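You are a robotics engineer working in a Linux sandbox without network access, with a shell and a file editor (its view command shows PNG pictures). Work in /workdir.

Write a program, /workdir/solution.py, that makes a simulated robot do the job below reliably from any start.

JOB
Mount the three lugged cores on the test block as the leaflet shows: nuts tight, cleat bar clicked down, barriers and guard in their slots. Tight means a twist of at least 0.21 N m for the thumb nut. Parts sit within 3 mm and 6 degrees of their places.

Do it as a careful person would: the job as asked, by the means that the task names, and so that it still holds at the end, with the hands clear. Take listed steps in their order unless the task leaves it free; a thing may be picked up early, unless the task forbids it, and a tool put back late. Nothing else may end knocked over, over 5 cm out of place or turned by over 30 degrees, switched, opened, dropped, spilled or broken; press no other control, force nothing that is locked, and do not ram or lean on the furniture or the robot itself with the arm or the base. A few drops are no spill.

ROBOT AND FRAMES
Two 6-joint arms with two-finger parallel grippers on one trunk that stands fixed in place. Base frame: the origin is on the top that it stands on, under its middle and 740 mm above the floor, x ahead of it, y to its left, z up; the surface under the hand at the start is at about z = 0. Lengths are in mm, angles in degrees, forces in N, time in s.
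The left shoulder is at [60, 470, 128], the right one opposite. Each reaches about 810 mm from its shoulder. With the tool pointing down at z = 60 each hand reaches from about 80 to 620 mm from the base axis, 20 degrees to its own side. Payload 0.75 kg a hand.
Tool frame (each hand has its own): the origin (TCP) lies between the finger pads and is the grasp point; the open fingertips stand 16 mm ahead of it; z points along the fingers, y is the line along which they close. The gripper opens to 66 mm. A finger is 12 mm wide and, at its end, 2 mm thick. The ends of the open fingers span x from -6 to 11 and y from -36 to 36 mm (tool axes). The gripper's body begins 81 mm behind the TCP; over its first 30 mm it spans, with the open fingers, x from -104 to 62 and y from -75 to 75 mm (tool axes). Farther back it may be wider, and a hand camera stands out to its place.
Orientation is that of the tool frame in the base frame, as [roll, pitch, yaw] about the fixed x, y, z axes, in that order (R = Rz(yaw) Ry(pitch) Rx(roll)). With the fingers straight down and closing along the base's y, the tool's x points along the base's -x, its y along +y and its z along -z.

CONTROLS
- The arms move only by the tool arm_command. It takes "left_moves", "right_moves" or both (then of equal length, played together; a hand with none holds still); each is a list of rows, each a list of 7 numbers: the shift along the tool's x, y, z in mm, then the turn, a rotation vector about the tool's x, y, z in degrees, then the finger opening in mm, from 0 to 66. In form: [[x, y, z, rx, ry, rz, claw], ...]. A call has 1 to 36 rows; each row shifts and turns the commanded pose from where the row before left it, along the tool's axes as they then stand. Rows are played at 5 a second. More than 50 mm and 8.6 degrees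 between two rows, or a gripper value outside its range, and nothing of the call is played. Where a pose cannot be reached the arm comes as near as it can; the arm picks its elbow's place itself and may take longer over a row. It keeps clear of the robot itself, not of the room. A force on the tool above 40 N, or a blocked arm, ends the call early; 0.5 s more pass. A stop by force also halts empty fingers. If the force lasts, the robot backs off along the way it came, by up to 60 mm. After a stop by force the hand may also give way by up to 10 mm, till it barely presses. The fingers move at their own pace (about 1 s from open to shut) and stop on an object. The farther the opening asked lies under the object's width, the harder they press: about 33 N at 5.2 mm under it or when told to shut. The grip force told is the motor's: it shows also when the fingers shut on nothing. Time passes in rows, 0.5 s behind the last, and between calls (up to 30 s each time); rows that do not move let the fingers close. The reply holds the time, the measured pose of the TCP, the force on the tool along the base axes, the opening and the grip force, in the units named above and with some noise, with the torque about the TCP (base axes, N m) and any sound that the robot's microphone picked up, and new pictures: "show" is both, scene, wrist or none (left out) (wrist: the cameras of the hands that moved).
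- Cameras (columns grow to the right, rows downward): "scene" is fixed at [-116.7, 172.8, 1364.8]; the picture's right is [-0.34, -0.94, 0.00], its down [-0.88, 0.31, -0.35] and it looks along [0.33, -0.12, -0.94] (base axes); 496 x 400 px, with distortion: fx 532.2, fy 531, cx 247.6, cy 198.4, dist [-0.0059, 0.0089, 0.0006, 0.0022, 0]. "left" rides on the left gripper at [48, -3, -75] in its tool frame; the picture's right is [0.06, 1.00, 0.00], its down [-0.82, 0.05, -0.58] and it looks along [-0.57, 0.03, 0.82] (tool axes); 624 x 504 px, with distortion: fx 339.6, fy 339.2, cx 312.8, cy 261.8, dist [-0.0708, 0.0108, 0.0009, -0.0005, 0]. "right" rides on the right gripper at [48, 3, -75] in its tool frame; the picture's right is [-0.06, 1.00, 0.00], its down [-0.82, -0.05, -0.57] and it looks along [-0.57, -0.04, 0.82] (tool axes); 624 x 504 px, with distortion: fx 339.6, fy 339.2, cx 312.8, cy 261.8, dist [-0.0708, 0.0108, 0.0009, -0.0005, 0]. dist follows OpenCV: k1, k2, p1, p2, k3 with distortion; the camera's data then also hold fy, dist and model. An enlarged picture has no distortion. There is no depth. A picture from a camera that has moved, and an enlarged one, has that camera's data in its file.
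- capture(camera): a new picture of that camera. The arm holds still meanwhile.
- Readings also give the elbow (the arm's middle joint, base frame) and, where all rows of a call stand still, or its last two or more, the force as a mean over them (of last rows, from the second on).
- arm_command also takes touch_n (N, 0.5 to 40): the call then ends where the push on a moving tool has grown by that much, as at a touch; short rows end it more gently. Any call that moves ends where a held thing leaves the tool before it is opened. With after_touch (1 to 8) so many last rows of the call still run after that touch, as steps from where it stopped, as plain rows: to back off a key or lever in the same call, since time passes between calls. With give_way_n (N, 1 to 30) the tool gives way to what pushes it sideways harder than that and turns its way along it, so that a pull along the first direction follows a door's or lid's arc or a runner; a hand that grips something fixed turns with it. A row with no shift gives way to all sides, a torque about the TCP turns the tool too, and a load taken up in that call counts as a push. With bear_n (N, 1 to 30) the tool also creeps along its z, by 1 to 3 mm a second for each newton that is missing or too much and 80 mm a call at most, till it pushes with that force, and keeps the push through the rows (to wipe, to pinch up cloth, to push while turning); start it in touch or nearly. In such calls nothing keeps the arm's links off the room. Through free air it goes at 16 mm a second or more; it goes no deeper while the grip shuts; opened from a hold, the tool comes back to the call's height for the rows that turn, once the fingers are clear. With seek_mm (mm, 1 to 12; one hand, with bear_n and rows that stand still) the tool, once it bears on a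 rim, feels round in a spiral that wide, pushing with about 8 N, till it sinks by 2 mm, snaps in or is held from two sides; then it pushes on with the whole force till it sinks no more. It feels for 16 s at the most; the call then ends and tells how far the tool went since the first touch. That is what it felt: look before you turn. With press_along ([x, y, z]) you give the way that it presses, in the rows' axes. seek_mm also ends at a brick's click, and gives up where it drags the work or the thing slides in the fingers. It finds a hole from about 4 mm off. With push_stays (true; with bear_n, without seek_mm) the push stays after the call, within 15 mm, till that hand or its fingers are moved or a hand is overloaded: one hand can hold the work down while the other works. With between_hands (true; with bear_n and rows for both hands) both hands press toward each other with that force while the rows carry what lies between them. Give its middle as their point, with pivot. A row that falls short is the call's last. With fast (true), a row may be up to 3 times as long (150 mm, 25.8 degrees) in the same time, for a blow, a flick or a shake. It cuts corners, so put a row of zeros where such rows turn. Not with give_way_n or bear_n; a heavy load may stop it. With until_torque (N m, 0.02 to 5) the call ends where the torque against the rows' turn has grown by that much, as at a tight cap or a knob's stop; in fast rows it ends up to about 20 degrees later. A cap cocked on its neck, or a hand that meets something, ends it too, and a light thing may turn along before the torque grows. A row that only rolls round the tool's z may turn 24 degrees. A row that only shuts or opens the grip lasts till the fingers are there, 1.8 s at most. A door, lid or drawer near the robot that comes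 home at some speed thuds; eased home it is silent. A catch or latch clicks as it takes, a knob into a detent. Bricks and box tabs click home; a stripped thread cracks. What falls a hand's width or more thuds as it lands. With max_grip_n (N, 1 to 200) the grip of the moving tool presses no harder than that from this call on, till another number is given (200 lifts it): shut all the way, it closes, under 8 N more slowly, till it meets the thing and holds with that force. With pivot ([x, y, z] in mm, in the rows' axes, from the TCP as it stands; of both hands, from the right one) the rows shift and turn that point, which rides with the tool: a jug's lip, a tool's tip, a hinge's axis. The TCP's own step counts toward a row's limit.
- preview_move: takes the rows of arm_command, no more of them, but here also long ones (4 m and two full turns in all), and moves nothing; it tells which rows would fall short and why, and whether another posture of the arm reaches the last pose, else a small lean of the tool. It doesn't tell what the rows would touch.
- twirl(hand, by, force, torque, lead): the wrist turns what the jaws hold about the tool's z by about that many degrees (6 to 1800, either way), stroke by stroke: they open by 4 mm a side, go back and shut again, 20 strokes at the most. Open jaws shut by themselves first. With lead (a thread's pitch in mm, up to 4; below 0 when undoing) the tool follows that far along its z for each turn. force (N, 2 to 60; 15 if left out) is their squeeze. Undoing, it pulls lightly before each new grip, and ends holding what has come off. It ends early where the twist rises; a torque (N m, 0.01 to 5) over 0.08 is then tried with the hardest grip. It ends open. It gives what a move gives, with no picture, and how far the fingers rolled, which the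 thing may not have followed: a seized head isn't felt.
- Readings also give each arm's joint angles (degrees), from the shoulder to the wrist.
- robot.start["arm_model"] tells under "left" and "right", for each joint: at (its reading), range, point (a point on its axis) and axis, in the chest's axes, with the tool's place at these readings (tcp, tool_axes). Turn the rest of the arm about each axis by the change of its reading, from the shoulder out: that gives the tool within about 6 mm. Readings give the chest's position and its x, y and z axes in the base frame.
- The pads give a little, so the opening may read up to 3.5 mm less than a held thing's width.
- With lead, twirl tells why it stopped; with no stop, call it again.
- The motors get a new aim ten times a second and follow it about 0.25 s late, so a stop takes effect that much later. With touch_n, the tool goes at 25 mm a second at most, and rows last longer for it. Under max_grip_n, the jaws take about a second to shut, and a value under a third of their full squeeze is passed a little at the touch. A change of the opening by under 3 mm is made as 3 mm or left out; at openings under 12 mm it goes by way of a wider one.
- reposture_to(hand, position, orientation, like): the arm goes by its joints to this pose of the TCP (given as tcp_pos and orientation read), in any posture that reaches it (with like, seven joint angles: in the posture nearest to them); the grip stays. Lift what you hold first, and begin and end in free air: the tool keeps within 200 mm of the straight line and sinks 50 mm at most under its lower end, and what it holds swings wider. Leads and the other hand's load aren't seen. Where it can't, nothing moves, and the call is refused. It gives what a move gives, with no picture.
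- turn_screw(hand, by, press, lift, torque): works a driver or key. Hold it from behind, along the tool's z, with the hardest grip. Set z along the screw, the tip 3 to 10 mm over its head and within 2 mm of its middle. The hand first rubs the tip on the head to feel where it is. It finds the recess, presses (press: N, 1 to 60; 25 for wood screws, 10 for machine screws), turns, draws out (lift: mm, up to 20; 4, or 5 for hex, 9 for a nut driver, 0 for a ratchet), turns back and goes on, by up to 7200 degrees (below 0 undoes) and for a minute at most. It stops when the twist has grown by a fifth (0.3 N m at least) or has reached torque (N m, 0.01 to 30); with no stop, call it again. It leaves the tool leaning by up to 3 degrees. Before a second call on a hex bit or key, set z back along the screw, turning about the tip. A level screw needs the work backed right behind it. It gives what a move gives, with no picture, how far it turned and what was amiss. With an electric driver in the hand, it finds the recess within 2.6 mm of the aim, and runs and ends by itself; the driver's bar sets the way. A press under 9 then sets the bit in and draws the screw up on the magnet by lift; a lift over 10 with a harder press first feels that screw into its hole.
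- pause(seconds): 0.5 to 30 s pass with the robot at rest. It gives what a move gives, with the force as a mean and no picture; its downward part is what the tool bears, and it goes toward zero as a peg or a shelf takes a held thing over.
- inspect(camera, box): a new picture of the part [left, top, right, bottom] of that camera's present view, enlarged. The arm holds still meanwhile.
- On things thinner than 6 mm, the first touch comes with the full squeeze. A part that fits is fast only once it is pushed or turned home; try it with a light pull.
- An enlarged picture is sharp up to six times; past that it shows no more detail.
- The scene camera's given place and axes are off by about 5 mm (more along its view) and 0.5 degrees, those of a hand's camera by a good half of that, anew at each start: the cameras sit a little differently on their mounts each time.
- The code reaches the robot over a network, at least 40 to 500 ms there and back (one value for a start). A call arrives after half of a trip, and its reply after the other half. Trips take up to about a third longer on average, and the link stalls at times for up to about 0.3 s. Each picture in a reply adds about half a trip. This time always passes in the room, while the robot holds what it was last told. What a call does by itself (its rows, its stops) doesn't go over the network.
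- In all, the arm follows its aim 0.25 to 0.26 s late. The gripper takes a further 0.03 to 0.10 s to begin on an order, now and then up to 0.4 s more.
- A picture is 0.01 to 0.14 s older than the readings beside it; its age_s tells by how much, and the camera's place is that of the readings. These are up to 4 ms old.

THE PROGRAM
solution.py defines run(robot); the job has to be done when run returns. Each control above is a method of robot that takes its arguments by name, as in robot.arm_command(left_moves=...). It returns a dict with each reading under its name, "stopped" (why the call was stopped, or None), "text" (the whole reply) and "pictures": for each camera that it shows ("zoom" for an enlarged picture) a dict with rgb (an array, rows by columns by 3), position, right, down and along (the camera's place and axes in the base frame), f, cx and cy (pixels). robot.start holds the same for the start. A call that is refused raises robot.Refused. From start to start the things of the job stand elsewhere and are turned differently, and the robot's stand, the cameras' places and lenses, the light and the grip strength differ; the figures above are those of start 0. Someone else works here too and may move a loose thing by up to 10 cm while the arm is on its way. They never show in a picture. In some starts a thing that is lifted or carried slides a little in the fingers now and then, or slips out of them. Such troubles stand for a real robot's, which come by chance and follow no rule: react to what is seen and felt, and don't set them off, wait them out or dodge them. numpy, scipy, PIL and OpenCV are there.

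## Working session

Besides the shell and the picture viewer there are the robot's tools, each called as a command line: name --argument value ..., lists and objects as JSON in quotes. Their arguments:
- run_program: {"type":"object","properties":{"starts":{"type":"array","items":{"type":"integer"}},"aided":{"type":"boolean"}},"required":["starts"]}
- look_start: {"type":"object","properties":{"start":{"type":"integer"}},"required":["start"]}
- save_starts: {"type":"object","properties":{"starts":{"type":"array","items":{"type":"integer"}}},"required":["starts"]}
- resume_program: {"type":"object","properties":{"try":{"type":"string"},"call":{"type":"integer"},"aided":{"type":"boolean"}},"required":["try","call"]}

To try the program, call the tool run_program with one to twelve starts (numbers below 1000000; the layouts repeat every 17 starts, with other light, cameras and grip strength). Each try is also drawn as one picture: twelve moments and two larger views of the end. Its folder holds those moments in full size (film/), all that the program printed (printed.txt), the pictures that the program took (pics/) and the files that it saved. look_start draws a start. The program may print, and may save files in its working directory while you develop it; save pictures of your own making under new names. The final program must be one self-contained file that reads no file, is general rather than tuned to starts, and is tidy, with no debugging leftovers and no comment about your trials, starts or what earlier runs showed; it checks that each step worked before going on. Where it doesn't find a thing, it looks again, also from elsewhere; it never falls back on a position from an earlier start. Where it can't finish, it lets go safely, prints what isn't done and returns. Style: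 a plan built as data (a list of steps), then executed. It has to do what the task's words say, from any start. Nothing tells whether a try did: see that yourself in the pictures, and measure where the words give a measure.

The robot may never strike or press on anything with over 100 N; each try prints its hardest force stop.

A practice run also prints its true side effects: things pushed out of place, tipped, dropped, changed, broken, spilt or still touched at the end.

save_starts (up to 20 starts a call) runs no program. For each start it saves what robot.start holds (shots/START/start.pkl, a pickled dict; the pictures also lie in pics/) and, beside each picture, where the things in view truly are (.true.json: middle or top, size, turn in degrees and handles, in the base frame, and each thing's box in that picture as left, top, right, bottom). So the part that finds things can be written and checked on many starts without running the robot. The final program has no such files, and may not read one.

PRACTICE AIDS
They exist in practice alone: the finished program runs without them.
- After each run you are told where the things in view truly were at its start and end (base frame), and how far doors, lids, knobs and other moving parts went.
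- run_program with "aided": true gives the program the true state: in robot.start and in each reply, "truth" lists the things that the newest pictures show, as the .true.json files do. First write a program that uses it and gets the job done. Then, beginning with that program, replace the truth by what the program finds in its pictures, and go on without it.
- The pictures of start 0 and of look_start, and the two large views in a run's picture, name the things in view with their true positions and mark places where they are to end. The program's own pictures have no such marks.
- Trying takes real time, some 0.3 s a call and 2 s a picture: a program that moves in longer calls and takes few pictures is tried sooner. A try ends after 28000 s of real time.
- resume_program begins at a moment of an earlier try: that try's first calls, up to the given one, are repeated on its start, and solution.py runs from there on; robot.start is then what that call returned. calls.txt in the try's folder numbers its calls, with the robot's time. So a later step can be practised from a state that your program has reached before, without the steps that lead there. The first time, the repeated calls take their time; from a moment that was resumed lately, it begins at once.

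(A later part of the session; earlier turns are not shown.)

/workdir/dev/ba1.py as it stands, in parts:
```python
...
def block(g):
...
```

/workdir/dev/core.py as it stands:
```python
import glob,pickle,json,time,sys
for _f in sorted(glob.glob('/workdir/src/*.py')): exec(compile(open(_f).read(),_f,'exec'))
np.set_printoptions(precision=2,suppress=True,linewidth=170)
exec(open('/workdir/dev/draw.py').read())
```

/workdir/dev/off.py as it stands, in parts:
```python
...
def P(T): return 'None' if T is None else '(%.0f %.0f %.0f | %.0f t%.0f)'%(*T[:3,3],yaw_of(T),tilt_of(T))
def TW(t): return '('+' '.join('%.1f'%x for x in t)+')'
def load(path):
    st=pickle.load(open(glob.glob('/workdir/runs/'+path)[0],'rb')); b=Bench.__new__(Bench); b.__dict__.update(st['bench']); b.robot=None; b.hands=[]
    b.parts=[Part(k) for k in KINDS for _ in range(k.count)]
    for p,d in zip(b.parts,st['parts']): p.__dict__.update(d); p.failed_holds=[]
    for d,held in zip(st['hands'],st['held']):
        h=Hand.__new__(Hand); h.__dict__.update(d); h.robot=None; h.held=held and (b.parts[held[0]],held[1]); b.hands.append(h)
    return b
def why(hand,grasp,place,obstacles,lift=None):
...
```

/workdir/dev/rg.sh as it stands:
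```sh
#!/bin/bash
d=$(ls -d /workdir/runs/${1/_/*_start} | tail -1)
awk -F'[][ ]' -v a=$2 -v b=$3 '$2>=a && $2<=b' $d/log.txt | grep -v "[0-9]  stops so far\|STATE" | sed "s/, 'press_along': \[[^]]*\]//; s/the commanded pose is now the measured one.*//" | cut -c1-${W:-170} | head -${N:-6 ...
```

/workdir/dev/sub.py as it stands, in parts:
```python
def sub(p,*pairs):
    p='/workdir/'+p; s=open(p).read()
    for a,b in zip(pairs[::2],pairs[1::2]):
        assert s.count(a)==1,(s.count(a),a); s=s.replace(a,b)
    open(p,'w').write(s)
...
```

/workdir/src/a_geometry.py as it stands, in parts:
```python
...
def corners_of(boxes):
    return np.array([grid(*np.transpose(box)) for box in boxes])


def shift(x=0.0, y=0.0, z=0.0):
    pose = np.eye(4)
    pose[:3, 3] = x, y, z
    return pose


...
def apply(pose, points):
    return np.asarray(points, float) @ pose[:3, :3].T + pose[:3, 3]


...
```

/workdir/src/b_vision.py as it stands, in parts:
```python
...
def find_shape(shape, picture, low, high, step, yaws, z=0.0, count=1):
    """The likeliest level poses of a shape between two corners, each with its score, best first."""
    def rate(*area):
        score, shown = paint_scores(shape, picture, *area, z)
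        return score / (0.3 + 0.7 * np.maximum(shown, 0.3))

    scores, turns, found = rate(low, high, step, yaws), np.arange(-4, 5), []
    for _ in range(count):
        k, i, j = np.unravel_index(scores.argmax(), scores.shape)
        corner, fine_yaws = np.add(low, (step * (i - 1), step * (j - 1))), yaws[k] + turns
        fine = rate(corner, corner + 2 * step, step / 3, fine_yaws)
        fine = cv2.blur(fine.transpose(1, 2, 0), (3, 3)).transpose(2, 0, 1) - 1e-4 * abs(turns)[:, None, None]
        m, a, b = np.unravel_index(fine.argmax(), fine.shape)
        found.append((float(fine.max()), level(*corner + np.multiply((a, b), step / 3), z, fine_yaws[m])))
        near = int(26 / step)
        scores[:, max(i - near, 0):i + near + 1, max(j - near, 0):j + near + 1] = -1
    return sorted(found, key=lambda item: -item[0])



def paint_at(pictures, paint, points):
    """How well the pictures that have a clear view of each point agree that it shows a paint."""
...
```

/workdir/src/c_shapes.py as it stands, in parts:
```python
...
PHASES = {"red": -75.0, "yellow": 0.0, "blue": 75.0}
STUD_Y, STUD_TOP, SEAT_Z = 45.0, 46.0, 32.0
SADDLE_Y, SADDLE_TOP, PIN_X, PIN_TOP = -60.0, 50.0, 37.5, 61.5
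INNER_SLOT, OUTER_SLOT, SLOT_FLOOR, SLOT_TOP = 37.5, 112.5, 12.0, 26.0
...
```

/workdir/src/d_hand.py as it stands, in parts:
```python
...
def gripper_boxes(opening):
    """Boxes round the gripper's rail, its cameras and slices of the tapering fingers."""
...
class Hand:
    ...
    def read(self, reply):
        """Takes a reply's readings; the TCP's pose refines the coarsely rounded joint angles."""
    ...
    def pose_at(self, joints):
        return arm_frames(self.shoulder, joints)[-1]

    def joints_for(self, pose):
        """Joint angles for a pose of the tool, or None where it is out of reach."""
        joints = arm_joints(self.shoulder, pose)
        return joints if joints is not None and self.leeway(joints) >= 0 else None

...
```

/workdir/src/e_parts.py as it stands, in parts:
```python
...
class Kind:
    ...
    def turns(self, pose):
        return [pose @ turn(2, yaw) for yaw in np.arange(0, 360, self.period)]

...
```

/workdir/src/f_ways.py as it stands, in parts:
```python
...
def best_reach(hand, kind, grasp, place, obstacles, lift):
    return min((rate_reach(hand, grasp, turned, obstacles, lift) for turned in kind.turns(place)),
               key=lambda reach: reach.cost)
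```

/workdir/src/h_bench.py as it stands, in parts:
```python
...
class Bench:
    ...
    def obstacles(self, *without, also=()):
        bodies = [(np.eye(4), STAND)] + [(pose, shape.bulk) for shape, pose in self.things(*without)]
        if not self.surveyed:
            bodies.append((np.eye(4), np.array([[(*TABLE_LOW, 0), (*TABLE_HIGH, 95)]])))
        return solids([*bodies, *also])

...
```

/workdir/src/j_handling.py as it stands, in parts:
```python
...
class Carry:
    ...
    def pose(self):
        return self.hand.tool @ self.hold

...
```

```bash
cd /workdir; sed -n 1,14p src/c_shapes.py; python3 - <<'EOF'
exec(open('/workdir/dev/sub.py').read())
sub('src/c_shapes.py',"STUD_Y, STUD_TOP, SEAT_Z = 45.0, 46.0, 32.0","STUD_Y, SEAT_Z = 45.0, 32.0","SADDLE_Y, SADDLE_TOP, PIN_X, PIN_TOP = -60.0, 50.0, 37.5, 61.5","SADDLE_Y, SADDLE_TOP, PIN_X = -60.0, 50.0, 37.5")
sub('src/b_vision.py',"    return sorted(found, key=lambda item: -item[0])\n\n\n\n","    return sorted(found, key=lambda item: -item[0])\n\n\n")
EOF
python3 dev/build.py; python3 dev/build.py dev; grep -n "STUD_TOP\|PIN_TOP" dev/*.py | head; cat dev/sm.py; df -h /workdir | tail -1; du -sh runs; nproc
```

```text
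# --------------------------------------------------------------------------------------- things

STEP_TO = {"red": (2, -1, -1), "yellow": (1, 0.8, -1.8), "blue": (-1, -0.4, 1.4),
           "brass": (1, 0.2, -1.55), "green": (-1, 1, 0), "wood": (0.4, -1, -0.6)}
PHASES = {"red": -75.0, "yellow": 0.0, "blue": 75.0}
STUD_Y, STUD_TOP, SEAT_Z = 45.0, 46.0, 32.0
SADDLE_Y, SADDLE_TOP, PIN_X, PIN_TOP = -60.0, 50.0, 37.5, 61.5
INNER_SLOT, OUTER_SLOT, SLOT_FLOOR, SLOT_TOP = 37.5, 112.5, 12.0, 26.0
LUG_HOLE, LUG_THICKNESS, HOLDER_SLOT = 63.0, 4.0, 30.0


def block_shape():
    """The test block: x along the row of studs, y toward the studs, z up from the table."""
    shape = Shape(1)
2354 lines
"""sm.py RUN : one line per step"""
import sys,glob,re
for d in sorted(glob.glob(f'/workdir/runs/{sys.argv[1].replace("_","*_start")}'+('' if '_' in sys.argv[1] else '_start*')),key=lambda s:int(s.split('start')[-1])):
    out=[];cur=''
    for l in open(d+'/log.txt'):
        n,t=re.match(r'\[(\d+) (\d+)\]',l).groups() if l[0]=='[' else ('','')
        b=l.split(']',1)[-1].strip()
        if b.startswith('STEP'):
            nm=b.split()[1] if 'nut' not in b else 'nut'; out.append(f'|{nm[:4]}@{n}')
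        elif b.startswith('PICK'): out.append(('L' if ' left ' in b else 'R')+('r' if 'RELAY' in b else ''))
        elif b.startswith('GO_IN'): out[-1]+='+' if 'True' in b else '-'
        elif b.startswith('TIGHTEN'): out.append('T')
        elif b.startswith('TROUBLE'): out.append(f'<{n}:'+b.split(':',1)[1].strip()[:44]+'>')
        elif b.startswith('CHECK'):
            v=[float(x) for x in re.search(r'\((.*?)\)',b).group(1).split()]
            if 'nut' not in b and (max(map(abs,v[:3]))>1.9 or max(map(abs,v[3:]))>2.5): out.append('chk'+re.search(r'\(.*?\)',b).group(0))
        elif 'STOP' in b and 'until_torque' not in b: out.append(f'[STOP{n}]')
        elif 'heard' in b and 'snap' not in b: out.append(f'[{n} '+b[b.index('heard'):][:20]+']')
        elif b.startswith('Traceback'): out.append('CRASH')
    print(d.split('/')[-1],' '.join(out)[:int(sys.argv[2]) if len(sys.argv)>2 else 900])
/dev/vda        252G  8.8G   73G  11% /
7.1G	runs
2
```

run_program --starts '[102,103,104,105,106,107]' --aided true

```text
start 102: the program ran to its end; ended at 2331 s after 897 calls; force stops 0; side effects: none; picture: runs/047_start102/film.png
truly, at the start (base frame, mm): lugged core middle [351.0, 230.0, 9.0], turned -73.0 degrees; lugged core middle [132.0, 240.0, 9.0], turned -168.0 degrees; lugged core middle [364.0, 359.0, 9.0], turned -110.0 degrees; phase barrier middle [362.0, -231.0, 42.0], turned -66.0 degrees; phase barrier middle [387.0, -285.0, 42.0], turned -66.0 degrees; terminal guard middle [326.0, 19.0, 47.0], turned -170.0 degrees; thumb nut middle [470.0, -98.0, 9.0], turned -129.0 degrees; thumb nut middle [316.0, -426.0, 9.0], turned -156.0 degrees; cleat bar middle [480.0, -241.0, 12.0], turned 83.0 degrees; slotted plywood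 holder middle [374.0, -258.0, 13.0], turned -66.0 degrees; leaflet middle [674.0, 36.0, 133.0], turned -90.0 degrees
truly, at the end (base frame, mm): lugged core middle [308.0, 0.0, 41.0], turned -90.0 degrees; lugged core middle [308.0, -75.0, 41.0], turned -90.0 degrees; lugged core middle [308.0, 75.0, 41.0], turned -90.0 degrees; phase barrier middle [370.0, 38.0, 42.0], turned 90.0 degrees; phase barrier middle [370.0, -37.0, 42.0], turned -90.0 degrees; terminal guard middle [370.0, 0.0, 59.0], turned 90.0 degrees; thumb nut middle [370.0, 75.0, 45.0], turned 153.0 degrees; thumb nut middle [370.0, 0.0, 45.0], turned -112.0 degrees; thumb nut middle [370.0, -75.0, 45.0], turned -178.0 degrees; cleat bar middle [265.0, 0.0, 63.0], turned 90.0 degrees; slotted plywood holder middle [374.0, -258.0, 13.0], turned -66.0 degrees

start 103: the program ran to its end; ended at 2109 s after 859 calls; force stops 0; side effects: none; picture: runs/047_start103/film.png
truly, at the start (base frame, mm): lugged core middle [102.0, 179.0, 9.0], turned -82.0 degrees; lugged core middle [292.0, 276.0, 9.0], turned -86.0 degrees; lugged core middle [121.0, 293.0, 9.0], turned -63.0 degrees; phase barrier middle [278.0, -183.0, 42.0], turned -88.0 degrees; phase barrier middle [279.0, -243.0, 42.0], turned -88.0 degrees; terminal guard middle [423.0, 463.0, 47.0], turned 59.0 degrees; thumb nut middle [467.0, 117.0, 9.0], turned -100.0 degrees; thumb nut middle [427.0, -89.0, 9.0], turned 95.0 degrees; thumb nut middle [201.0, -169.0, 9.0], turned 95.0 degrees; cleat bar middle [461.0, -264.0, 12.0], turned 173.0 degrees; slotted plywood holder middle [278.0, -213.0, 13.0], turned -88.0 degrees; leaflet middle [620.0, 109.0, 133.0], turned -89.0 degrees
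truly, at the end (base frame, mm): lugged core middle [257.0, 51.0, 41.0], turned -90.0 degrees; lugged core middle [258.0, -25.0, 41.0], turned -90.0 degrees; lugged core middle [258.0, 125.0, 41.0], turned -90.0 degrees; phase barrier middle [320.0, 88.0, 42.0], turned 90.0 degrees; phase barrier middle [320.0, 12.0, 42.0], turned -90.0 degrees; terminal guard middle [321.0, 50.0, 59.0], turned -90.0 degrees; thumb nut middle [320.0, 125.0, 45.0], turned 21.0 degrees; thumb nut middle [320.0, 50.0, 45.0], turned -26.0 degrees; thumb nut middle [320.0, -25.0, 45.0], turned 86.0 degrees; cleat bar middle [215.0, 50.0, 63.0], turned -90.0 degrees; slotted plywood holder middle [278.0, -213.0, 13.0], turned -88.0 degrees

start 104: the program ran to its end; ended at 2032 s after 687 calls; force stops 2, the hardest at 40 N; side effects: none; picture: runs/047_start104/film.png
truly, at the start (base frame, mm): lugged core middle [127.0, 154.0, 9.0], turned -88.0 degrees; lugged core middle [375.0, 256.0, 9.0], turned -90.0 degrees; lugged core middle [330.0, 444.0, 9.0], turned -110.0 degrees; phase barrier middle [346.0, -190.0, 42.0], turned -92.0 degrees; phase barrier middle [343.0, -250.0, 42.0], turned -92.0 degrees; terminal guard middle [588.0, 395.0, 47.0], turned -141.0 degrees; thumb nut middle [315.0, -120.0, 9.0], turned 155.0 degrees; thumb nut middle [302.0, -317.0, 9.0], turned -147.0 degrees; thumb nut middle [230.0, -318.0, 9.0], turned 112.0 degrees; cleat bar middle [444.0, -233.0, 12.0], turned 94.0 degrees; slotted plywood holder middle [345.0, -220.0, 13.0], turned -92.0 degrees; leaflet middle [670.0, 36.0, 133.0], turned -89.0 degrees
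truly, at the end (base frame, mm): lugged core middle [307.0, 50.0, 41.0], turned -90.0 degrees; lugged core middle [307.0, -25.0, 41.0], turned -91.0 degrees; lugged core middle [308.0, 125.0, 41.0], turned -90.0 degrees; phase barrier middle [370.0, 88.0, 42.0], turned 90.0 degrees; phase barrier middle [369.0, 12.0, 42.0], turned 90.0 degrees; terminal guard middle [370.0, 50.0, 59.0], turned 90.0 degrees; thumb nut middle [370.0, 125.0, 45.0], turned -146.0 degrees; thumb nut middle [370.0, 50.0, 45.0], turned 163.0 degrees; thumb nut middle [370.0, -25.0, 45.0], turned 65.0 degrees; cleat bar middle [265.0, 50.0, 63.0], turned 90.0 degrees; slotted plywood holder middle [345.0, -220.0, 13.0], turned -92.0 degrees

start 105: the program ran to its end; ended at 1639 s after 633 calls; force stops 0; side effects: none; picture: runs/047_start105/film.png
truly, at the start (base frame, mm): lugged core middle [388.0, -152.0, 9.0], turned -145.0 degrees; lugged core middle [235.0, -220.0, 9.0], turned 60.0 degrees; lugged core middle [226.0, -390.0, 9.0], turned -2.0 degrees; phase barrier middle [66.0, 258.0, 42.0], turned 87.0 degrees; phase barrier middle [70.0, 318.0, 42.0], turned 87.0 degrees; terminal guard middle [15.0, -216.0, 47.0], turned 92.0 degrees; thumb nut middle [320.0, -25.0, 9.0], turned -76.0 degrees; thumb nut middle [27.0, 117.0, 9.0], turned -46.0 degrees; thumb nut middle [354.0, 378.0, 9.0], turned -34.0 degrees; cleat bar middle [420.0, 206.0, 12.0], turned -91.0 degrees; slotted plywood holder middle [68.0, 288.0, 13.0], turned 87.0 degrees
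truly, at the end (base frame, mm): lugged core middle [192.0, 0.0, 41.0], turned 90.0 degrees; lugged core middle [192.0, 75.0, 41.0], turned 90.0 degrees; lugged core middle [193.0, -76.0, 41.0], turned 90.0 degrees; phase barrier middle [131.0, -38.0, 42.0], turned 90.0 degrees; phase barrier middle [70.0, 319.0, 42.0], turned 86.0 degrees; terminal guard middle [15.0, -216.0, 47.0], turned 92.0 degrees; thumb nut middle [130.0, -75.0, 45.0], turned -80.0 degrees; thumb nut middle [130.0, 0.0, 45.0], turned -78.0 degrees; thumb nut middle [130.0, 75.0, 45.0], turned -31.0 degrees; cleat bar middle [235.0, 0.0, 63.0], turned -90.0 degrees; slotted plywood holder middle [68.0, 289.0, 13.0], turned 86.0 degrees
Stopped: neither hand can bring the barrier there. Not done: barrier between yellow and blue; guard in its slots.

start 106: the program ran to its end; ended at 1743 s after 661 calls; force stops 0; side effects: none; picture: runs/047_start106/film.png
truly, at the start (base frame, mm): lugged core middle [256.0, 338.0, 9.0], turned 23.0 degrees; lugged core middle [384.0, 333.0, 9.0], turned -174.0 degrees; lugged core middle [464.0, -25.0, 9.0], turned -7.0 degrees; phase barrier middle [315.0, -196.0, 42.0], turned -100.0 degrees; phase barrier middle [304.0, -255.0, 42.0], turned -100.0 degrees; terminal guard middle [464.0, 375.0, 47.0], turned 91.0 degrees; thumb nut middle [174.0, 6.0, 9.0], turned -63.0 degrees; thumb nut middle [203.0, -264.0, 9.0], turned -3.0 degrees; thumb nut middle [575.0, -252.0, 9.0], turned 14.0 degrees; cleat bar middle [443.0, -231.0, 12.0], turned -93.0 degrees; slotted plywood holder middle [309.0, -226.0, 13.0], turned -100.0 degrees; leaflet middle [639.0, 108.0, 133.0], turned -89.0 degrees
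truly, at the end (base frame, mm): lugged core middle [307.0, 1.0, 41.0], turned -90.0 degrees; lugged core middle [308.0, -74.0, 41.0], turned -90.0 degrees; lugged core middle [307.0, 76.0, 41.0], turned -90.0 degrees; phase barrier middle [370.0, 38.0, 42.0], turned 90.0 degrees; phase barrier middle [370.0, -38.0, 42.0], turned -90.0 degrees; terminal guard middle [371.0, -1.0, 59.0], turned -90.0 degrees; thumb nut middle [370.0, 75.0, 45.0], turned 115.0 degrees; thumb nut middle [370.0, 0.0, 45.0], turned -68.0 degrees; thumb nut middle [370.0, -75.0, 45.0], turned -30.0 degrees; cleat bar middle [265.0, 0.0, 63.0], turned -90.0 degrees; slotted plywood holder middle [310.0, -226.0, 13.0], turned -100.0 degrees

start 107: the program ran to its end; ended at 1820 s after 737 calls; force stops 0; side effects: none; picture: runs/047_start107/film.png
truly, at the start (base frame, mm): lugged core middle [308.0, 343.0, 9.0], turned 93.0 degrees; lugged core middle [245.0, 414.0, 9.0], turned -87.0 degrees; lugged core middle [206.0, 521.0, 9.0], turned -28.0 degrees; phase barrier middle [258.0, -72.0, 42.0], turned -77.0 degrees; phase barrier middle [271.0, -130.0, 42.0], turned -77.0 degrees; terminal guard middle [465.0, 565.0, 47.0], turned -10.0 degrees; thumb nut middle [288.0, -206.0, 9.0], turned -70.0 degrees; thumb nut middle [106.0, -94.0, 9.0], turned 140.0 degrees; thumb nut middle [176.0, -145.0, 9.0], turned 93.0 degrees; cleat bar middle [449.0, 144.0, 12.0], turned 113.0 degrees; slotted plywood holder middle [264.0, -101.0, 13.0], turned -77.0 degrees; leaflet middle [634.0, 180.0, 133.0], turned -90.0 degrees
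truly, at the end (base frame, mm): lugged core middle [258.0, 150.0, 41.0], turned -90.0 degrees; lugged core middle [257.0, 75.0, 41.0], turned -90.0 degrees; lugged core middle [257.0, 226.0, 41.0], turned -90.0 degrees; phase barrier middle [321.0, 188.0, 42.0], turned -90.0 degrees; phase barrier middle [321.0, 113.0, 42.0], turned 90.0 degrees; terminal guard middle [320.0, 150.0, 59.0], turned -90.0 degrees; thumb nut middle [320.0, 75.0, 45.0], turned 166.0 degrees; thumb nut middle [320.0, 225.0, 45.0], turned 86.0 degrees; thumb nut middle [320.0, 150.0, 45.0], turned 130.0 degrees; cleat bar middle [215.0, 150.0, 63.0], turned 90.0 degrees
```

```bash
cd /workdir; python3 dev/sm.py 047; dev/rg.sh 047_105 555 640 | cut -c1-260 | tail -50; grep calibrated runs/047_start105/log.txt
```

```text
047_start102 |red@28 R+ L+ |yell@228 L+ |blue@261 L+ |nut@298 R+ T |nut@407 R+ R [STOP456] <456:the thumb nut slipped out of the fingers> |nut@458 R+ T |nut@582 Rr+ Rr+ R+ T |clea@747 R+ |barr@783 R+ |barr@818 R+ |guar@854 R+
047_start103 |red@29 L+ |yell@93 L+ |blue@124 L+ |nut@158 L+ T |nut@270 R [STOP292] <292:the thumb nut slipped out of the fingers> |nut@294 Rr+ R+ T |nut@453 R+ T |clea@570 R+ |barr@605 R+ |barr@651 R+ |guar@693 L [STOP711] <711:the guard slipped out of the fingers> |guar@713 Lr+ Lr+ L-+
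047_start104 |red@30 L <62:the red core is no longer where it was> |red@63 L+ |yell@100 L+ |blue@134 L+ |nut@165 L+ T |nut@284 R+ T |nut@399 R+ T [STOP511] |clea@521 R+ [STOP559] |barr@562 R+ |barr@602 R+ |guar@641 L+
047_start105 |red@29 R+ |yell@87 R+ |blue@120 R+ |nut@155 R+ T |nut@291 L+ T |nut@430 L+ T |clea@558 L+ |barr@594 L+ |barr@630 <632:neither hand can bring the barrier there> |barr@632 <633:neither hand can bring the barrier there>
047_start106 |red@29 L+ |yell@89 L+ |blue@122 L+ L+ |nut@195 L+ T |nut@295 R+ T |nut@402 R+ T |clea@506 R+ |barr@541 R+ |barr@578 R+ |guar@612 L+
047_start107 |red@30 L+ |yell@87 L+ |blue@120 L+ |nut@152 L+ T |nut@259 Rr+ L+ T |nut@394 R-+ T |clea@520 L+ |barr@552 L+ |barr@587 Rr <591:the barrier is no longer where it was> |barr@592 Rr+ L+ |guar@696 L+
[558 1506]  CHECK thumb nut (0.3 -0.1 0.0 -0.6 -0.7 0.0) 66 66
[558 1506] STEP cleat bar clicked down
[560 1512] PICK cleat bar left grasp (3.0 0.0 32.0 0.0 180.0 0.0) cost 0.1 0.1 open 38 38 (415.5 204.9 0.0 | -90.8 t0.0) -> (230.0 -1.5 50.0 | -89.7 t0.0) 
[562 1517]  part (0.7 -0.4 -0.4 0.1 -0.1 0.1) 125 125
[564 1519]  part (-0.1 -0.2 0.1 0.1 -0.1 -0.0) 124 124
[568 1525]  settled 3 el 92 (-0.0 0.4 -0.4) (0.1 0.0 -0.1)
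[570 1528]  lowered -0.3 True F [-0.1, -1.1, 3.8]
[574 1533]  hold (-0.4 -0.3 -0.3 -0.1 -0.2 0.1) 102 106 w 14.8
[576 1537]  hold (-0.4 -0.3 -0.3 -0.1 -0.2 0.1) 94 106 w 14.8
[576 1537]    block (-0.2 0.6 -0.1 -0.0 0.0 -0.0) 165 173 part off (1.1 0.6 56.8 -0.1 -0.1 -0.0)
[578 1539]  hold (-0.4 -0.3 -0.3 -0.1 -0.2 0.1) 89 107 w 14.8
[578 1539]    block (-0.2 0.7 0.2 -0.0 0.0 -0.0) 149 152 part off (-0.1 -0.0 28.1 -0.2 -0.1 -0.0)
[580 1541]  hold (-0.4 -0.3 -0.3 -0.1 -0.2 0.1) 87 107 w 14.8
[580 1541]    block (-0.0 0.6 -0.0 -0.1 0.0 -0.1) 135 139 part off (-0.6 0.9 17.3 0.0 0.3 0.0)
[583 1546]  settled 3 el 68 (-0.5 -0.1 0.1) (0.2 0.1 -0.0)
[586 1550]  lowered 1.7 True F [-0.5, -3.2, 7.0]
[587 1553]  pressed 18 (230.0 -4.5 82.6 | -80.8 t179.2) [-1.0, 0.9, 18.8]
[588 1557]  pressed 22 (230.0 -4.5 82.5 | -79.8 t179.1) [-1.8, 2.2, 24.5]
[589 1560]   arm_command left  {'bear_n': 26} 15  heard: snap F [-2.4, 3.7, 29.7] T [0.79, 0.22, 0.08] w 14.8
[589 1560]  pressed 26 (229.5 -4.1 81.7 | -83.7 t178.9) [-2.4, 3.7, 29.7]
[590 1560]  hold (-0.5 -0.3 -0.5 0.1 1.1 0.1) 77 107 w 14.8
[590 1560]    block (-0.2 0.7 0.1 -0.1 0.1 -0.0) 114 119 part off (0.0 -0.0 0.1 -0.2 0.0 -0.0)
[590 1560]  GO_IN True (0.0 -0.0 0.1 -0.2 0.0 -0.0) F [-2.4, 3.7, 29.7]
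[594 1568]  CHECK cleat bar (0.1 0.0 0.2 0.2 0.0 -0.0) 91 125
[594 1568] STEP barrier between red and yellow
[596 1573] PICK barrier left grasp (0.0 6.4 46.1 107.9 -107.9 33.0) cost 0.8 2.4 open 26 12 (63.4 257.6 12.0 | -92.4 t0.5) -> (125.2 -39.5 12.0 | -89.7 t0.0) 
[598 1579]  part (0.5 -0.9 0.2 -0.0 0.3 -0.6) 56 56
[600 1580]  part (-0.4 -0.4 -0.3 -0.0 0.4 0.1) 56 56
[604 1587]  settled 3 el 136 (-0.8 -0.0 0.3) (-0.1 0.5 -0.1)
[606 1590]  lowered -1.7 True F [0.8, -1.5, 4.6]
[612 1602]    block (0.9 1.1 0.0 -0.1 -0.1 -0.0) 140 147 part off (1.0 2.9 55.2 -0.3 0.1 0.3)
[614 1604]    block (0.8 0.7 0.0 -0.0 -0.1 0.0) 116 118 part off (0.4 0.9 30.5 0.3 -0.3 -0.0)
[617 1616]  ASIDE bias (-0.0 -0.5 -0.9 0.2 0.0 -0.0) 48 51 block (-0.1 -0.4 1.0 0.1 -0.1 -0.0) 206 239 pic 616
[619 1617]    block (0.7 0.7 -0.1 -0.0 -0.1 -0.0) 107 108 part off (-0.6 -0.2 20.4 -0.1 -0.1 0.1)
[622 1622]  settled 3 el 59 (0.3 -0.4 -0.2) (-0.2 -0.1 -0.2)
[625 1626]  lowered -0.3 True F [0.1, -3.5, 5.7]
[626 1626]    block (0.7 0.8 -0.0 -0.0 -0.1 0.0) 101 102 part off (0.4 0.0 -0.9 0.0 -0.0 0.1)
[626 1626]  GO_IN True (0.4 0.0 -0.9 0.0 -0.0 0.1) F [0.1, -3.5, 5.7]
[630 1632]  CHECK barrier (0.9 0.4 0.0 1.3 -1.3 0.2) 57 57
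[630 1632] STEP barrier between yellow and blue
[632 1638] TROUBLE in mount : neither hand can bring the barrier there
[632 1638] STEP barrier between yellow and blue
[633 1638] TROUBLE in mount : neither hand can bring the barrier there
[633 1638] FINISHED
[29 94] calibrated True (170.0 -1.8 0.0 | 90.3 t0.0) from (176.0 -8.0 0.0 | 90.0 t0.0) (-0.1 0.1 -0.2 -0.2 1.2 -2.1) (1.7 0.6 -0.2 -4.0 0.6 4.3)
```

```bash
cd /workdir; cat dev/off.py; cat dev/plan.py; ls runs/047_start105/*.pkl
```

```text
"""offline bench from a state file"""
exec(open('/workdir/dev/core.py').read())
def P(T): return 'None' if T is None else '(%.0f %.0f %.0f | %.0f t%.0f)'%(*T[:3,3],yaw_of(T),tilt_of(T))
def TW(t): return '('+' '.join('%.1f'%x for x in t)+')'
def load(path):
    st=pickle.load(open(glob.glob('/workdir/runs/'+path)[0],'rb')); b=Bench.__new__(Bench); b.__dict__.update(st['bench']); b.robot=None; b.hands=[]
    b.parts=[Part(k) for k in KINDS for _ in range(k.count)]
    for p,d in zip(b.parts,st['parts']): p.__dict__.update(d); p.failed_holds=[]
    for d,held in zip(st['hands'],st['held']):
        h=Hand.__new__(Hand); h.__dict__.update(d); h.robot=None; h.held=held and (b.parts[held[0]],held[1]); b.hands.append(h)
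    return b
def why(hand,grasp,place,obstacles,lift=None):
    lift=LIFT if lift is None else lift
    tool=place@grasp.pose
    ps=[arm_joints(hand.shoulder,shift(z=h)@tool) for h in (0,lift)]
    if any(j is None for j in ps): return 'far'
    for k,j in enumerate(ps):
        if hand.leeway(j)<0:
            r=(j-hand.offsets)*(hand.sign,1,1,1,1,1); lw=np.minimum(r-JOINT_RANGE[0],JOINT_RANGE[1]-r)
            return 'joint%d@%d'%(lw.argmin(),k)
    if height_over_table(tool,grasp.width)<1: return 'table'
    op=min(grasp.width+8,OPEN); arms=[hand.bodies(j,op) for j in ps]
    if min(clearance(solids(a[2:]),obstacles) for a in arms)<=0: return 'obst'
    if min(clearance(solids(a[4:]),solids(a[:2]))-22 for a in arms)<=0: return 'self'
    if height_over_table(tool,op)<=.5: return 'table2'
    return 'ok'
"""plan.py LAYOUTS [seed=N] : offline planning of the whole job (parts teleport)"""
exec(open('/workdir/dev/off.py').read())
BL=pickle.load(open('/workdir/dev/blocks.pkl','rb'))
NAMES={'lugged core':None,'phase barrier':BARRIER,'terminal guard':GUARD,'thumb nut':NUT,'cleat bar':BAR,'slotted plywood holder':HOLDER}
def layout(i):
    have=[d for d in sorted(glob.glob('/workdir/runs/0*_start*/state_0.pkl')) if int(d.split('start')[1].split('/')[0])%17==i and d>'/workdir/runs/033']
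    b=load((have[-1] if have else '/workdir/runs/034_start9/state_0.pkl').split('runs/')[1])
    if not have: b.block=level(*BL[i][:2,3],0,-90)
    t=json.load(open(f'/workdir/shots/{i}/pics/000_scene.true.json'))['things']; cores=list(CORES.values()); free=list(b.parts)
    for p in b.parts: p.pose=None; p.mounted=False
    for x in t:
        if x['name']=='leaflet':
            if not have: b.leaflet=level(*x['centre'][:2],0,x['yaw'])
            continue
        k=NAMES[x['name']] or cores.pop(0); p=next(p for p in free if p.kind is k); free.remove(p)
        p.pose=level(*x['centre'][:2],12 if k is BARRIER else 0,x['yaw'])
    b.surveyed=True
    for h in b.hands: h.readings=h.joints_for(shift(270,490*h.sign,270)@DOWN)-h.offsets; h.width=66
    return b
OUT=[]; LEGS=[]
def teleport(b,h,tool):
    for hand,T in ((b.other(h),shift(270,-490*h.sign,270)@DOWN),(h,tool)):
        o=b.other(hand); g=hand.joints_for(T)
        if np.allclose(g,hand.joints): continue
        find_way(hand,g,b.obstacles(also=o.bodies(o.joints,o.width))); hand.readings=g-hand.offsets
def gname(g):
    z=g.pose[:3,2]; return '%.0f'%np.degrees(np.arccos(-z[2]))+('r' if abs(g.pose[2,1])>.05 else '')
def fake_run(c):
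    l=c.leg; h=c.hand; b=c.bench; LEGS.append((c.kind.name,l))
    OUT.append('%s%s:%s%s(%.1f)'%('' if c.kind is STEP[0].kind else c.kind.name[:3]+'!',h.side[0].upper(),gname(l.grasp),'' if l.last else '>',l.cost))
    h.width=66; teleport(b,h,shift(z=getattr(l.pick,'lift',LIFT))@l.pick.tool); h.held=(c.part,inverse(l.grasp.pose)); c.part.pose=None; h.width=l.grasp.width
    try: teleport(b,h,shift(z=getattr(l.drop,'lift',LIFT))@l.drop.tool)
    finally: h.held=None; c.part.pose=l.drop.place; h.width=66
Carry.run=fake_run
def fake_t(t): OUT.append('T%s:%s/%d'%(t.hand.side[0].upper(),gname(t.grasp),t.sweep)); t.nut.pose=t.seat
Tightening.run=fake_t
def check(*a): pass
Bench.take_stock=lambda b,k: None
STEP=[None]
def jostle(b,kind,rng):
    ps=[p for p in b.movable() if p.kind is kind]
    if not ps: return
    p=ps[rng.integers(len(ps))]
    for _ in range(50):
        a=rng.uniform(0,6.28); T=shift(*rng.uniform(40,100)*np.array([np.cos(a),np.sin(a)]))@p.pose@turn(2,rng.uniform(-25,25))
        if T[0,3]>-20 and clearance(solids([(T,p.kind.shape.bulk)]),b.obstacles(p))>8: p.pose=T; OUT.append('~'+P(T)); return
def job(i,seed=None):
    b=layout(i); OUT.clear(); t0=time.time(); rng=np.random.default_rng([i,seed or 0]); when=rng.integers(10) if seed else -1
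    for n,step in enumerate(PLAN):
        STEP[0]=step; OUT.append('|')
        if n==when: jostle(b,step.kind,rng)
        try: mount(b,step)
        except Trouble as e: OUT.append('<<'+str(e)+'>>'); break
    return '%d%s %.0fs '%(i,'/%d'%seed if seed else '',time.time()-t0)+' '.join(OUT).replace('| ','|')
def job2(a): return job(*a)
if __name__=='__main__':
    from multiprocessing import Pool
    opt=dict(a.split('=') for a in sys.argv if '=' in a); ls=[int(a) for a in sys.argv[1:] if '=' not in a] or range(17)
    seeds=[int(s) for s in opt['seed'].split(',')] if 'seed' in opt else [None]
    with Pool() as p:
        for l in p.imap(job2,[(i,s) for s in seeds for i in ls],1):
            if 'bad' not in opt or '<<' in l: print(l[:420],flush=True)
runs/047_start105/calls.pkl
runs/047_start105/fits.pkl
runs/047_start105/moves.pkl
runs/047_start105/state_0.pkl
runs/047_start105/state_1.pkl
runs/047_start105/state_2.pkl
runs/047_start105/state_3.pkl
runs/047_start105/state_4.pkl
runs/047_start105/state_5.pkl
runs/047_start105/state_6.pkl
runs/047_start105/state_7.pkl
runs/047_start105/state_8.pkl
```

```bash
cd /workdir; cat > /tmp/t.py <<'EOF'
exec(open('/workdir/dev/off.py').read())
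b=load('047_start105/state_8.pkl')
for p in b.parts: print(p.kind.name,P(p.pose),p.mounted)
part=[p for p in b.parts if p.kind is BARRIER and not p.mounted][0]
ob=b.obstacles(part); place=b.block@PLAN[8].place
for h in b.hands:
  for g in BARRIER.grasps:
    print(h.side,'%.0f'%(np.degrees(np.arcsin(g.pose[1,2]))),[why(h,g,t,ob) for t in BARRIER.turns(part.pose)],[why(h,g,t,ob) for t in BARRIER.turns(place)],'%.1f %.1f'%(best_reach(h,BARRIER,g,part.pose,ob,LIFT).cost,best_reach(h,BARRIER,g,place,ob,LIFT).cost))
EOF
python3 /tmp/t.py
```

```text
guard (12 -219 1 | 92 t0) 
holder (64 286 0 | 87 t0) 
barrier (125 -39 12 | -90 t2) barrier between red and yellow
barrier (67 316 12 | 87 t1) 
cleat bar (230 -1 50 | -90 t0) cleat bar clicked down
red core (188 -77 32 | 90 t1) red core on its stud
yellow core (187 -2 32 | 90 t0) yellow core on its stud
blue core (186 72 32 | 90 t1) blue core on its stud
thumb nut (125 73 36 | 90 t1) thumb nut tight on the blue core
thumb nut (125 -1 37 | 91 t2) thumb nut tight on the yellow core
thumb nut (125 -77 36 | 91 t2) thumb nut tight on the red core
left 52 ['ok', 'joint0@0'] ['obst', 'joint0@0'] inf inf
left 46 ['ok', 'joint0@0'] ['ok', 'joint0@0'] inf 2.1
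left 40 ['ok', 'joint0@0'] ['ok', 'joint0@0'] inf 1.6
left 34 ['ok', 'joint0@0'] ['ok', 'joint0@0'] inf 1.6
left 27 ['ok', 'joint0@0'] ['ok', 'joint0@0'] inf 1.6
left 20 ['self', 'joint0@0'] ['ok', 'joint0@0'] inf 2.1
left 14 ['self', 'joint0@0'] ['ok', 'joint0@0'] inf 3.1
left 8 ['joint0@0', 'joint0@0'] ['joint0@0', 'joint0@0'] inf inf
left 0 ['joint0@0', 'joint0@0'] ['joint0@0', 'joint0@0'] inf inf
left -8 ['joint0@0', 'self'] ['joint0@0', 'joint0@0'] inf inf
left -14 ['joint0@0', 'ok'] ['joint0@0', 'ok'] inf 2.7
left -20 ['joint0@0', 'ok'] ['joint0@0', 'ok'] inf 1.8
left -27 ['joint0@0', 'ok'] ['joint0@0', 'ok'] inf 1.5
left -34 ['joint0@0', 'ok'] ['joint0@0', 'ok'] inf 1.5
left -40 ['joint0@0', 'ok'] ['joint0@0', 'ok'] inf 1.5
left -46 ['joint0@0', 'ok'] ['joint0@0', 'obst'] inf 6.0
left -52 ['joint0@0', 'ok'] ['joint0@0', 'obst'] inf inf
right 52 ['far', 'far'] ['obst', 'joint0@0'] inf inf
right 46 ['far', 'far'] ['ok', 'joint0@0'] inf 2.3
right 40 ['far', 'far'] ['ok', 'joint0@0'] inf 1.8
right 34 ['far', 'far'] ['ok', 'joint0@0'] inf 1.7
right 27 ['far', 'far'] ['ok', 'joint0@0'] inf 1.8
right 20 ['far', 'far'] ['ok', 'joint0@0'] inf 2.4
right 14 ['far', 'far'] ['ok', 'joint0@0'] inf 3.3
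right 8 ['far', 'far'] ['joint0@0', 'joint0@0'] inf inf
right 0 ['far', 'far'] ['joint0@0', 'joint0@0'] inf inf
right -8 ['far', 'far'] ['joint0@0', 'joint0@0'] inf inf
right -14 ['far', 'far'] ['joint0@0', 'ok'] inf 3.0
right -20 ['far', 'far'] ['joint0@0', 'ok'] inf 2.1
right -27 ['far', 'far'] ['joint0@0', 'ok'] inf 1.7
right -34 ['far', 'far'] ['joint0@0', 'ok'] inf 1.6
right -40 ['far', 'far'] ['joint0@0', 'ok'] inf 1.7
right -46 ['far', 'far'] ['joint0@0', 'obst'] inf 6.3
right -52 ['far', 'far'] ['joint0@0', 'obst'] inf inf
```

View /workdir/runs/047_start105/film.png

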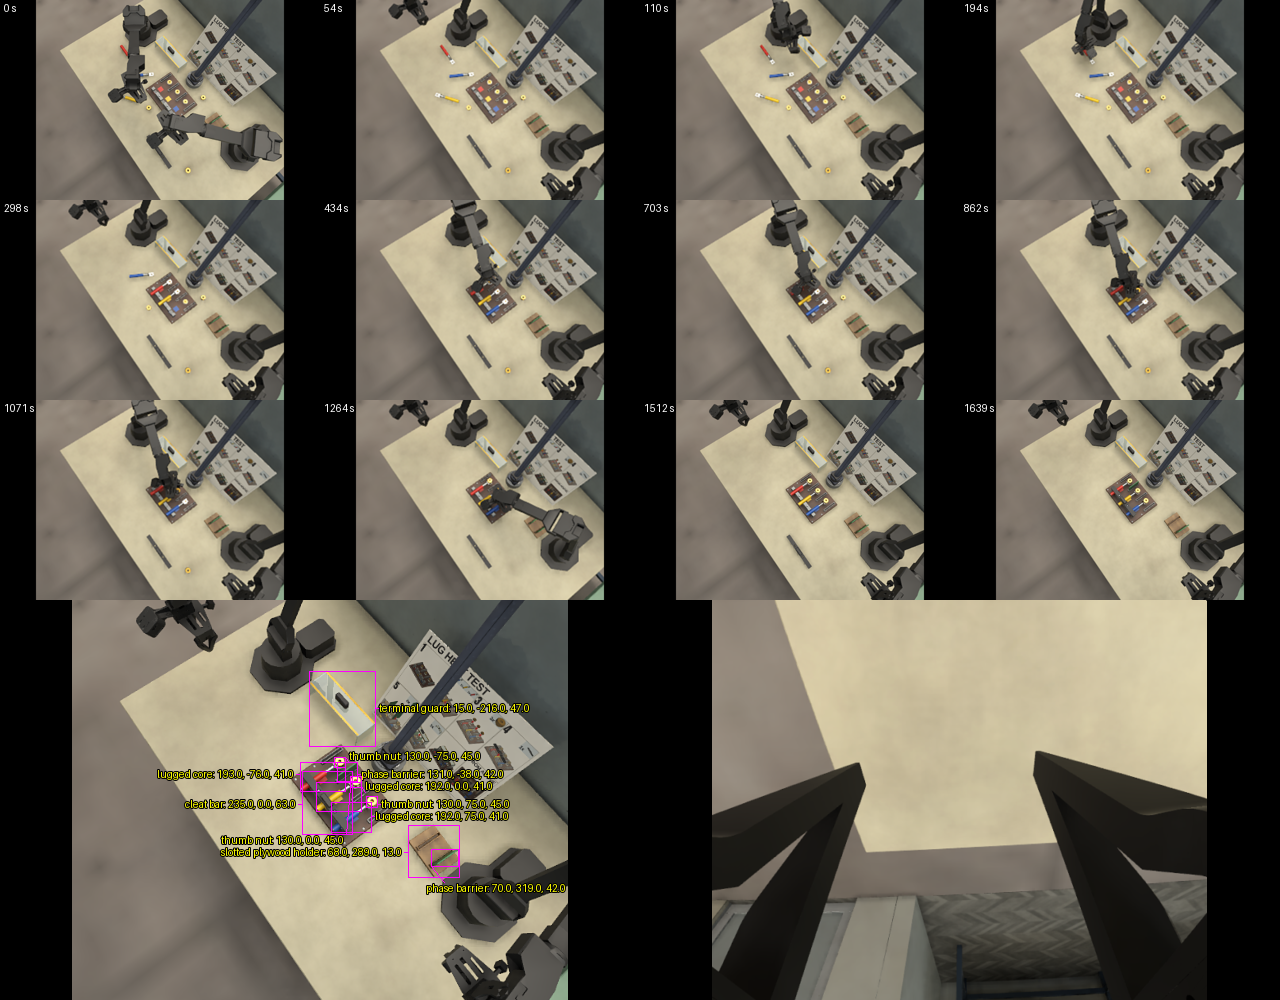

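```bash
cd /workdir; for d in runs/0*_start3 runs/0*_start20; do echo $d; grep -h "PICK barrier" $d/log.txt 2>/dev/null | cut -c1-170; done 2>/dev/null | tail -20; cat > /tmp/t.py <<'EOF'
exec(open('/workdir/dev/off.py').read())
b=load('047_start105/state_8.pkl')
part=[p for p in b.parts if p.kind is BARRIER and not p.mounted][0]
h=b.hands[0]
for g in BARRIER.grasps:
  for t in BARRIER.turns(part.pose):
    js=[h.joints_for(shift(z=z)@t@g.pose) for z in (0,25,LIFT)]
    if all(j is not None for j in js):
        out=[]
        for j in js:
            c=apply(h.pose_at(j-h.offsets),corners_of(gripper_boxes(OPEN))); x,y,z=(c-h.shoulder*(1,1,0)).T
            d=np.hypot(np.maximum(np.hypot(x,y)-80,0),np.maximum(z-70,0)); k=np.unravel_index(d.argmin(),d.shape)
            out.append('%.0f box%d r%.0f z%.0f'%(d.min()-27,k[1],np.hypot(x,y)[k],z[k]))
        print('%.0f'%(np.degrees(np.arcsin(g.pose[1,2]))),out,TW(js[0]))
EOF
python3 /tmp/t.py
```

```text
runs/002_start3
runs/010_start3
runs/015_start3
runs/034_start3
runs/036_start20
[670 1624] PICK barrier left grasp (0.0 5.9 46.9 112.2 -112.2 26.9) cost 0.6 2.3 open 26 12 (62.7 257.3 12.1 | -92.5 t0.5) -> (124.4 -39.6 12.0 | -89.8 t0.0) 
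[702 1675] PICK barrier left grasp (0.0 6.4 46.1 107.9 -107.9 33.0) cost 0.9 2.2 open 26 12 (66.1 316.6 12.3 | -93.2 t0.1) -> (124.1 35.4 12.0 | -89.8 t0.0) 
52 ['-7 box12 r97 z81', '2 box12 r109 z73', '14 box8 r113 z95'] (-43.5 -0.5 144.9 -31.8 80.8 158.3)
46 ['-6 box12 r97 z82', '3 box12 r109 z77', '16 box8 r113 z97'] (-45.9 -5.6 146.2 -30.7 77.8 154.5)
40 ['-7 box12 r96 z83', '4 box12 r109 z81', '17 box8 r114 z98'] (-48.9 -10.6 147.4 -29.2 74.8 150.2)
34 ['-7 box12 r96 z83', '5 box10 r111 z77', '18 box8 r114 z100'] (-52.5 -15.4 148.5 -27.2 71.7 145.0)
27 ['-7 box12 r96 z82', '5 box8 r109 z83', '20 box8 r115 z102'] (-57.7 -20.5 149.7 -24.1 68.1 137.9)
20 ['-7 box12 r96 z82', '5 box8 r110 z82', '21 box4 r121 z96'] (-64.1 -25.0 150.7 -19.8 64.7 129.1)
14 ['-8 box12 r96 z81', '5 box8 r110 z82', '22 box4 r119 z100'] (-70.5 -28.2 151.5 -15.0 62.0 120.1)
-8 ['-8 box13 r96 z79', '5 box9 r110 z81', '22 box5 r119 z99'] (-75.8 -29.9 151.9 -9.0 59.7 -68.2)
-14 ['-8 box13 r96 z80', '5 box9 r110 z81', '22 box5 r119 z100'] (-68.7 -27.4 151.3 -14.8 61.8 -58.0)
-20 ['-8 box13 r96 z81', '5 box9 r109 z82', '21 box5 r121 z96'] (-62.5 -24.0 150.5 -19.5 64.4 -49.3)
-27 ['-7 box13 r96 z81', '5 box9 r109 z83', '20 box9 r114 z102'] (-56.4 -19.3 149.4 -23.7 67.7 -40.7)
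-34 ['-7 box13 r96 z82', '5 box9 r109 z84', '18 box9 r114 z100'] (-51.4 -14.1 148.2 -26.8 71.2 -33.7)
-40 ['-7 box13 r96 z81', '4 box11 r111 z74', '17 box9 r113 z98'] (-48.0 -9.2 147.1 -28.8 74.2 -28.8)
-46 ['-7 box13 r97 z81', '3 box13 r110 z76', '15 box9 r113 z97'] (-45.2 -4.2 145.9 -30.3 77.2 -24.5)
-52 ['-7 box13 r97 z80', '2 box13 r109 z72', '14 box9 r112 z95'] (-42.9 0.9 144.6 -31.5 80.1 -20.8)
```

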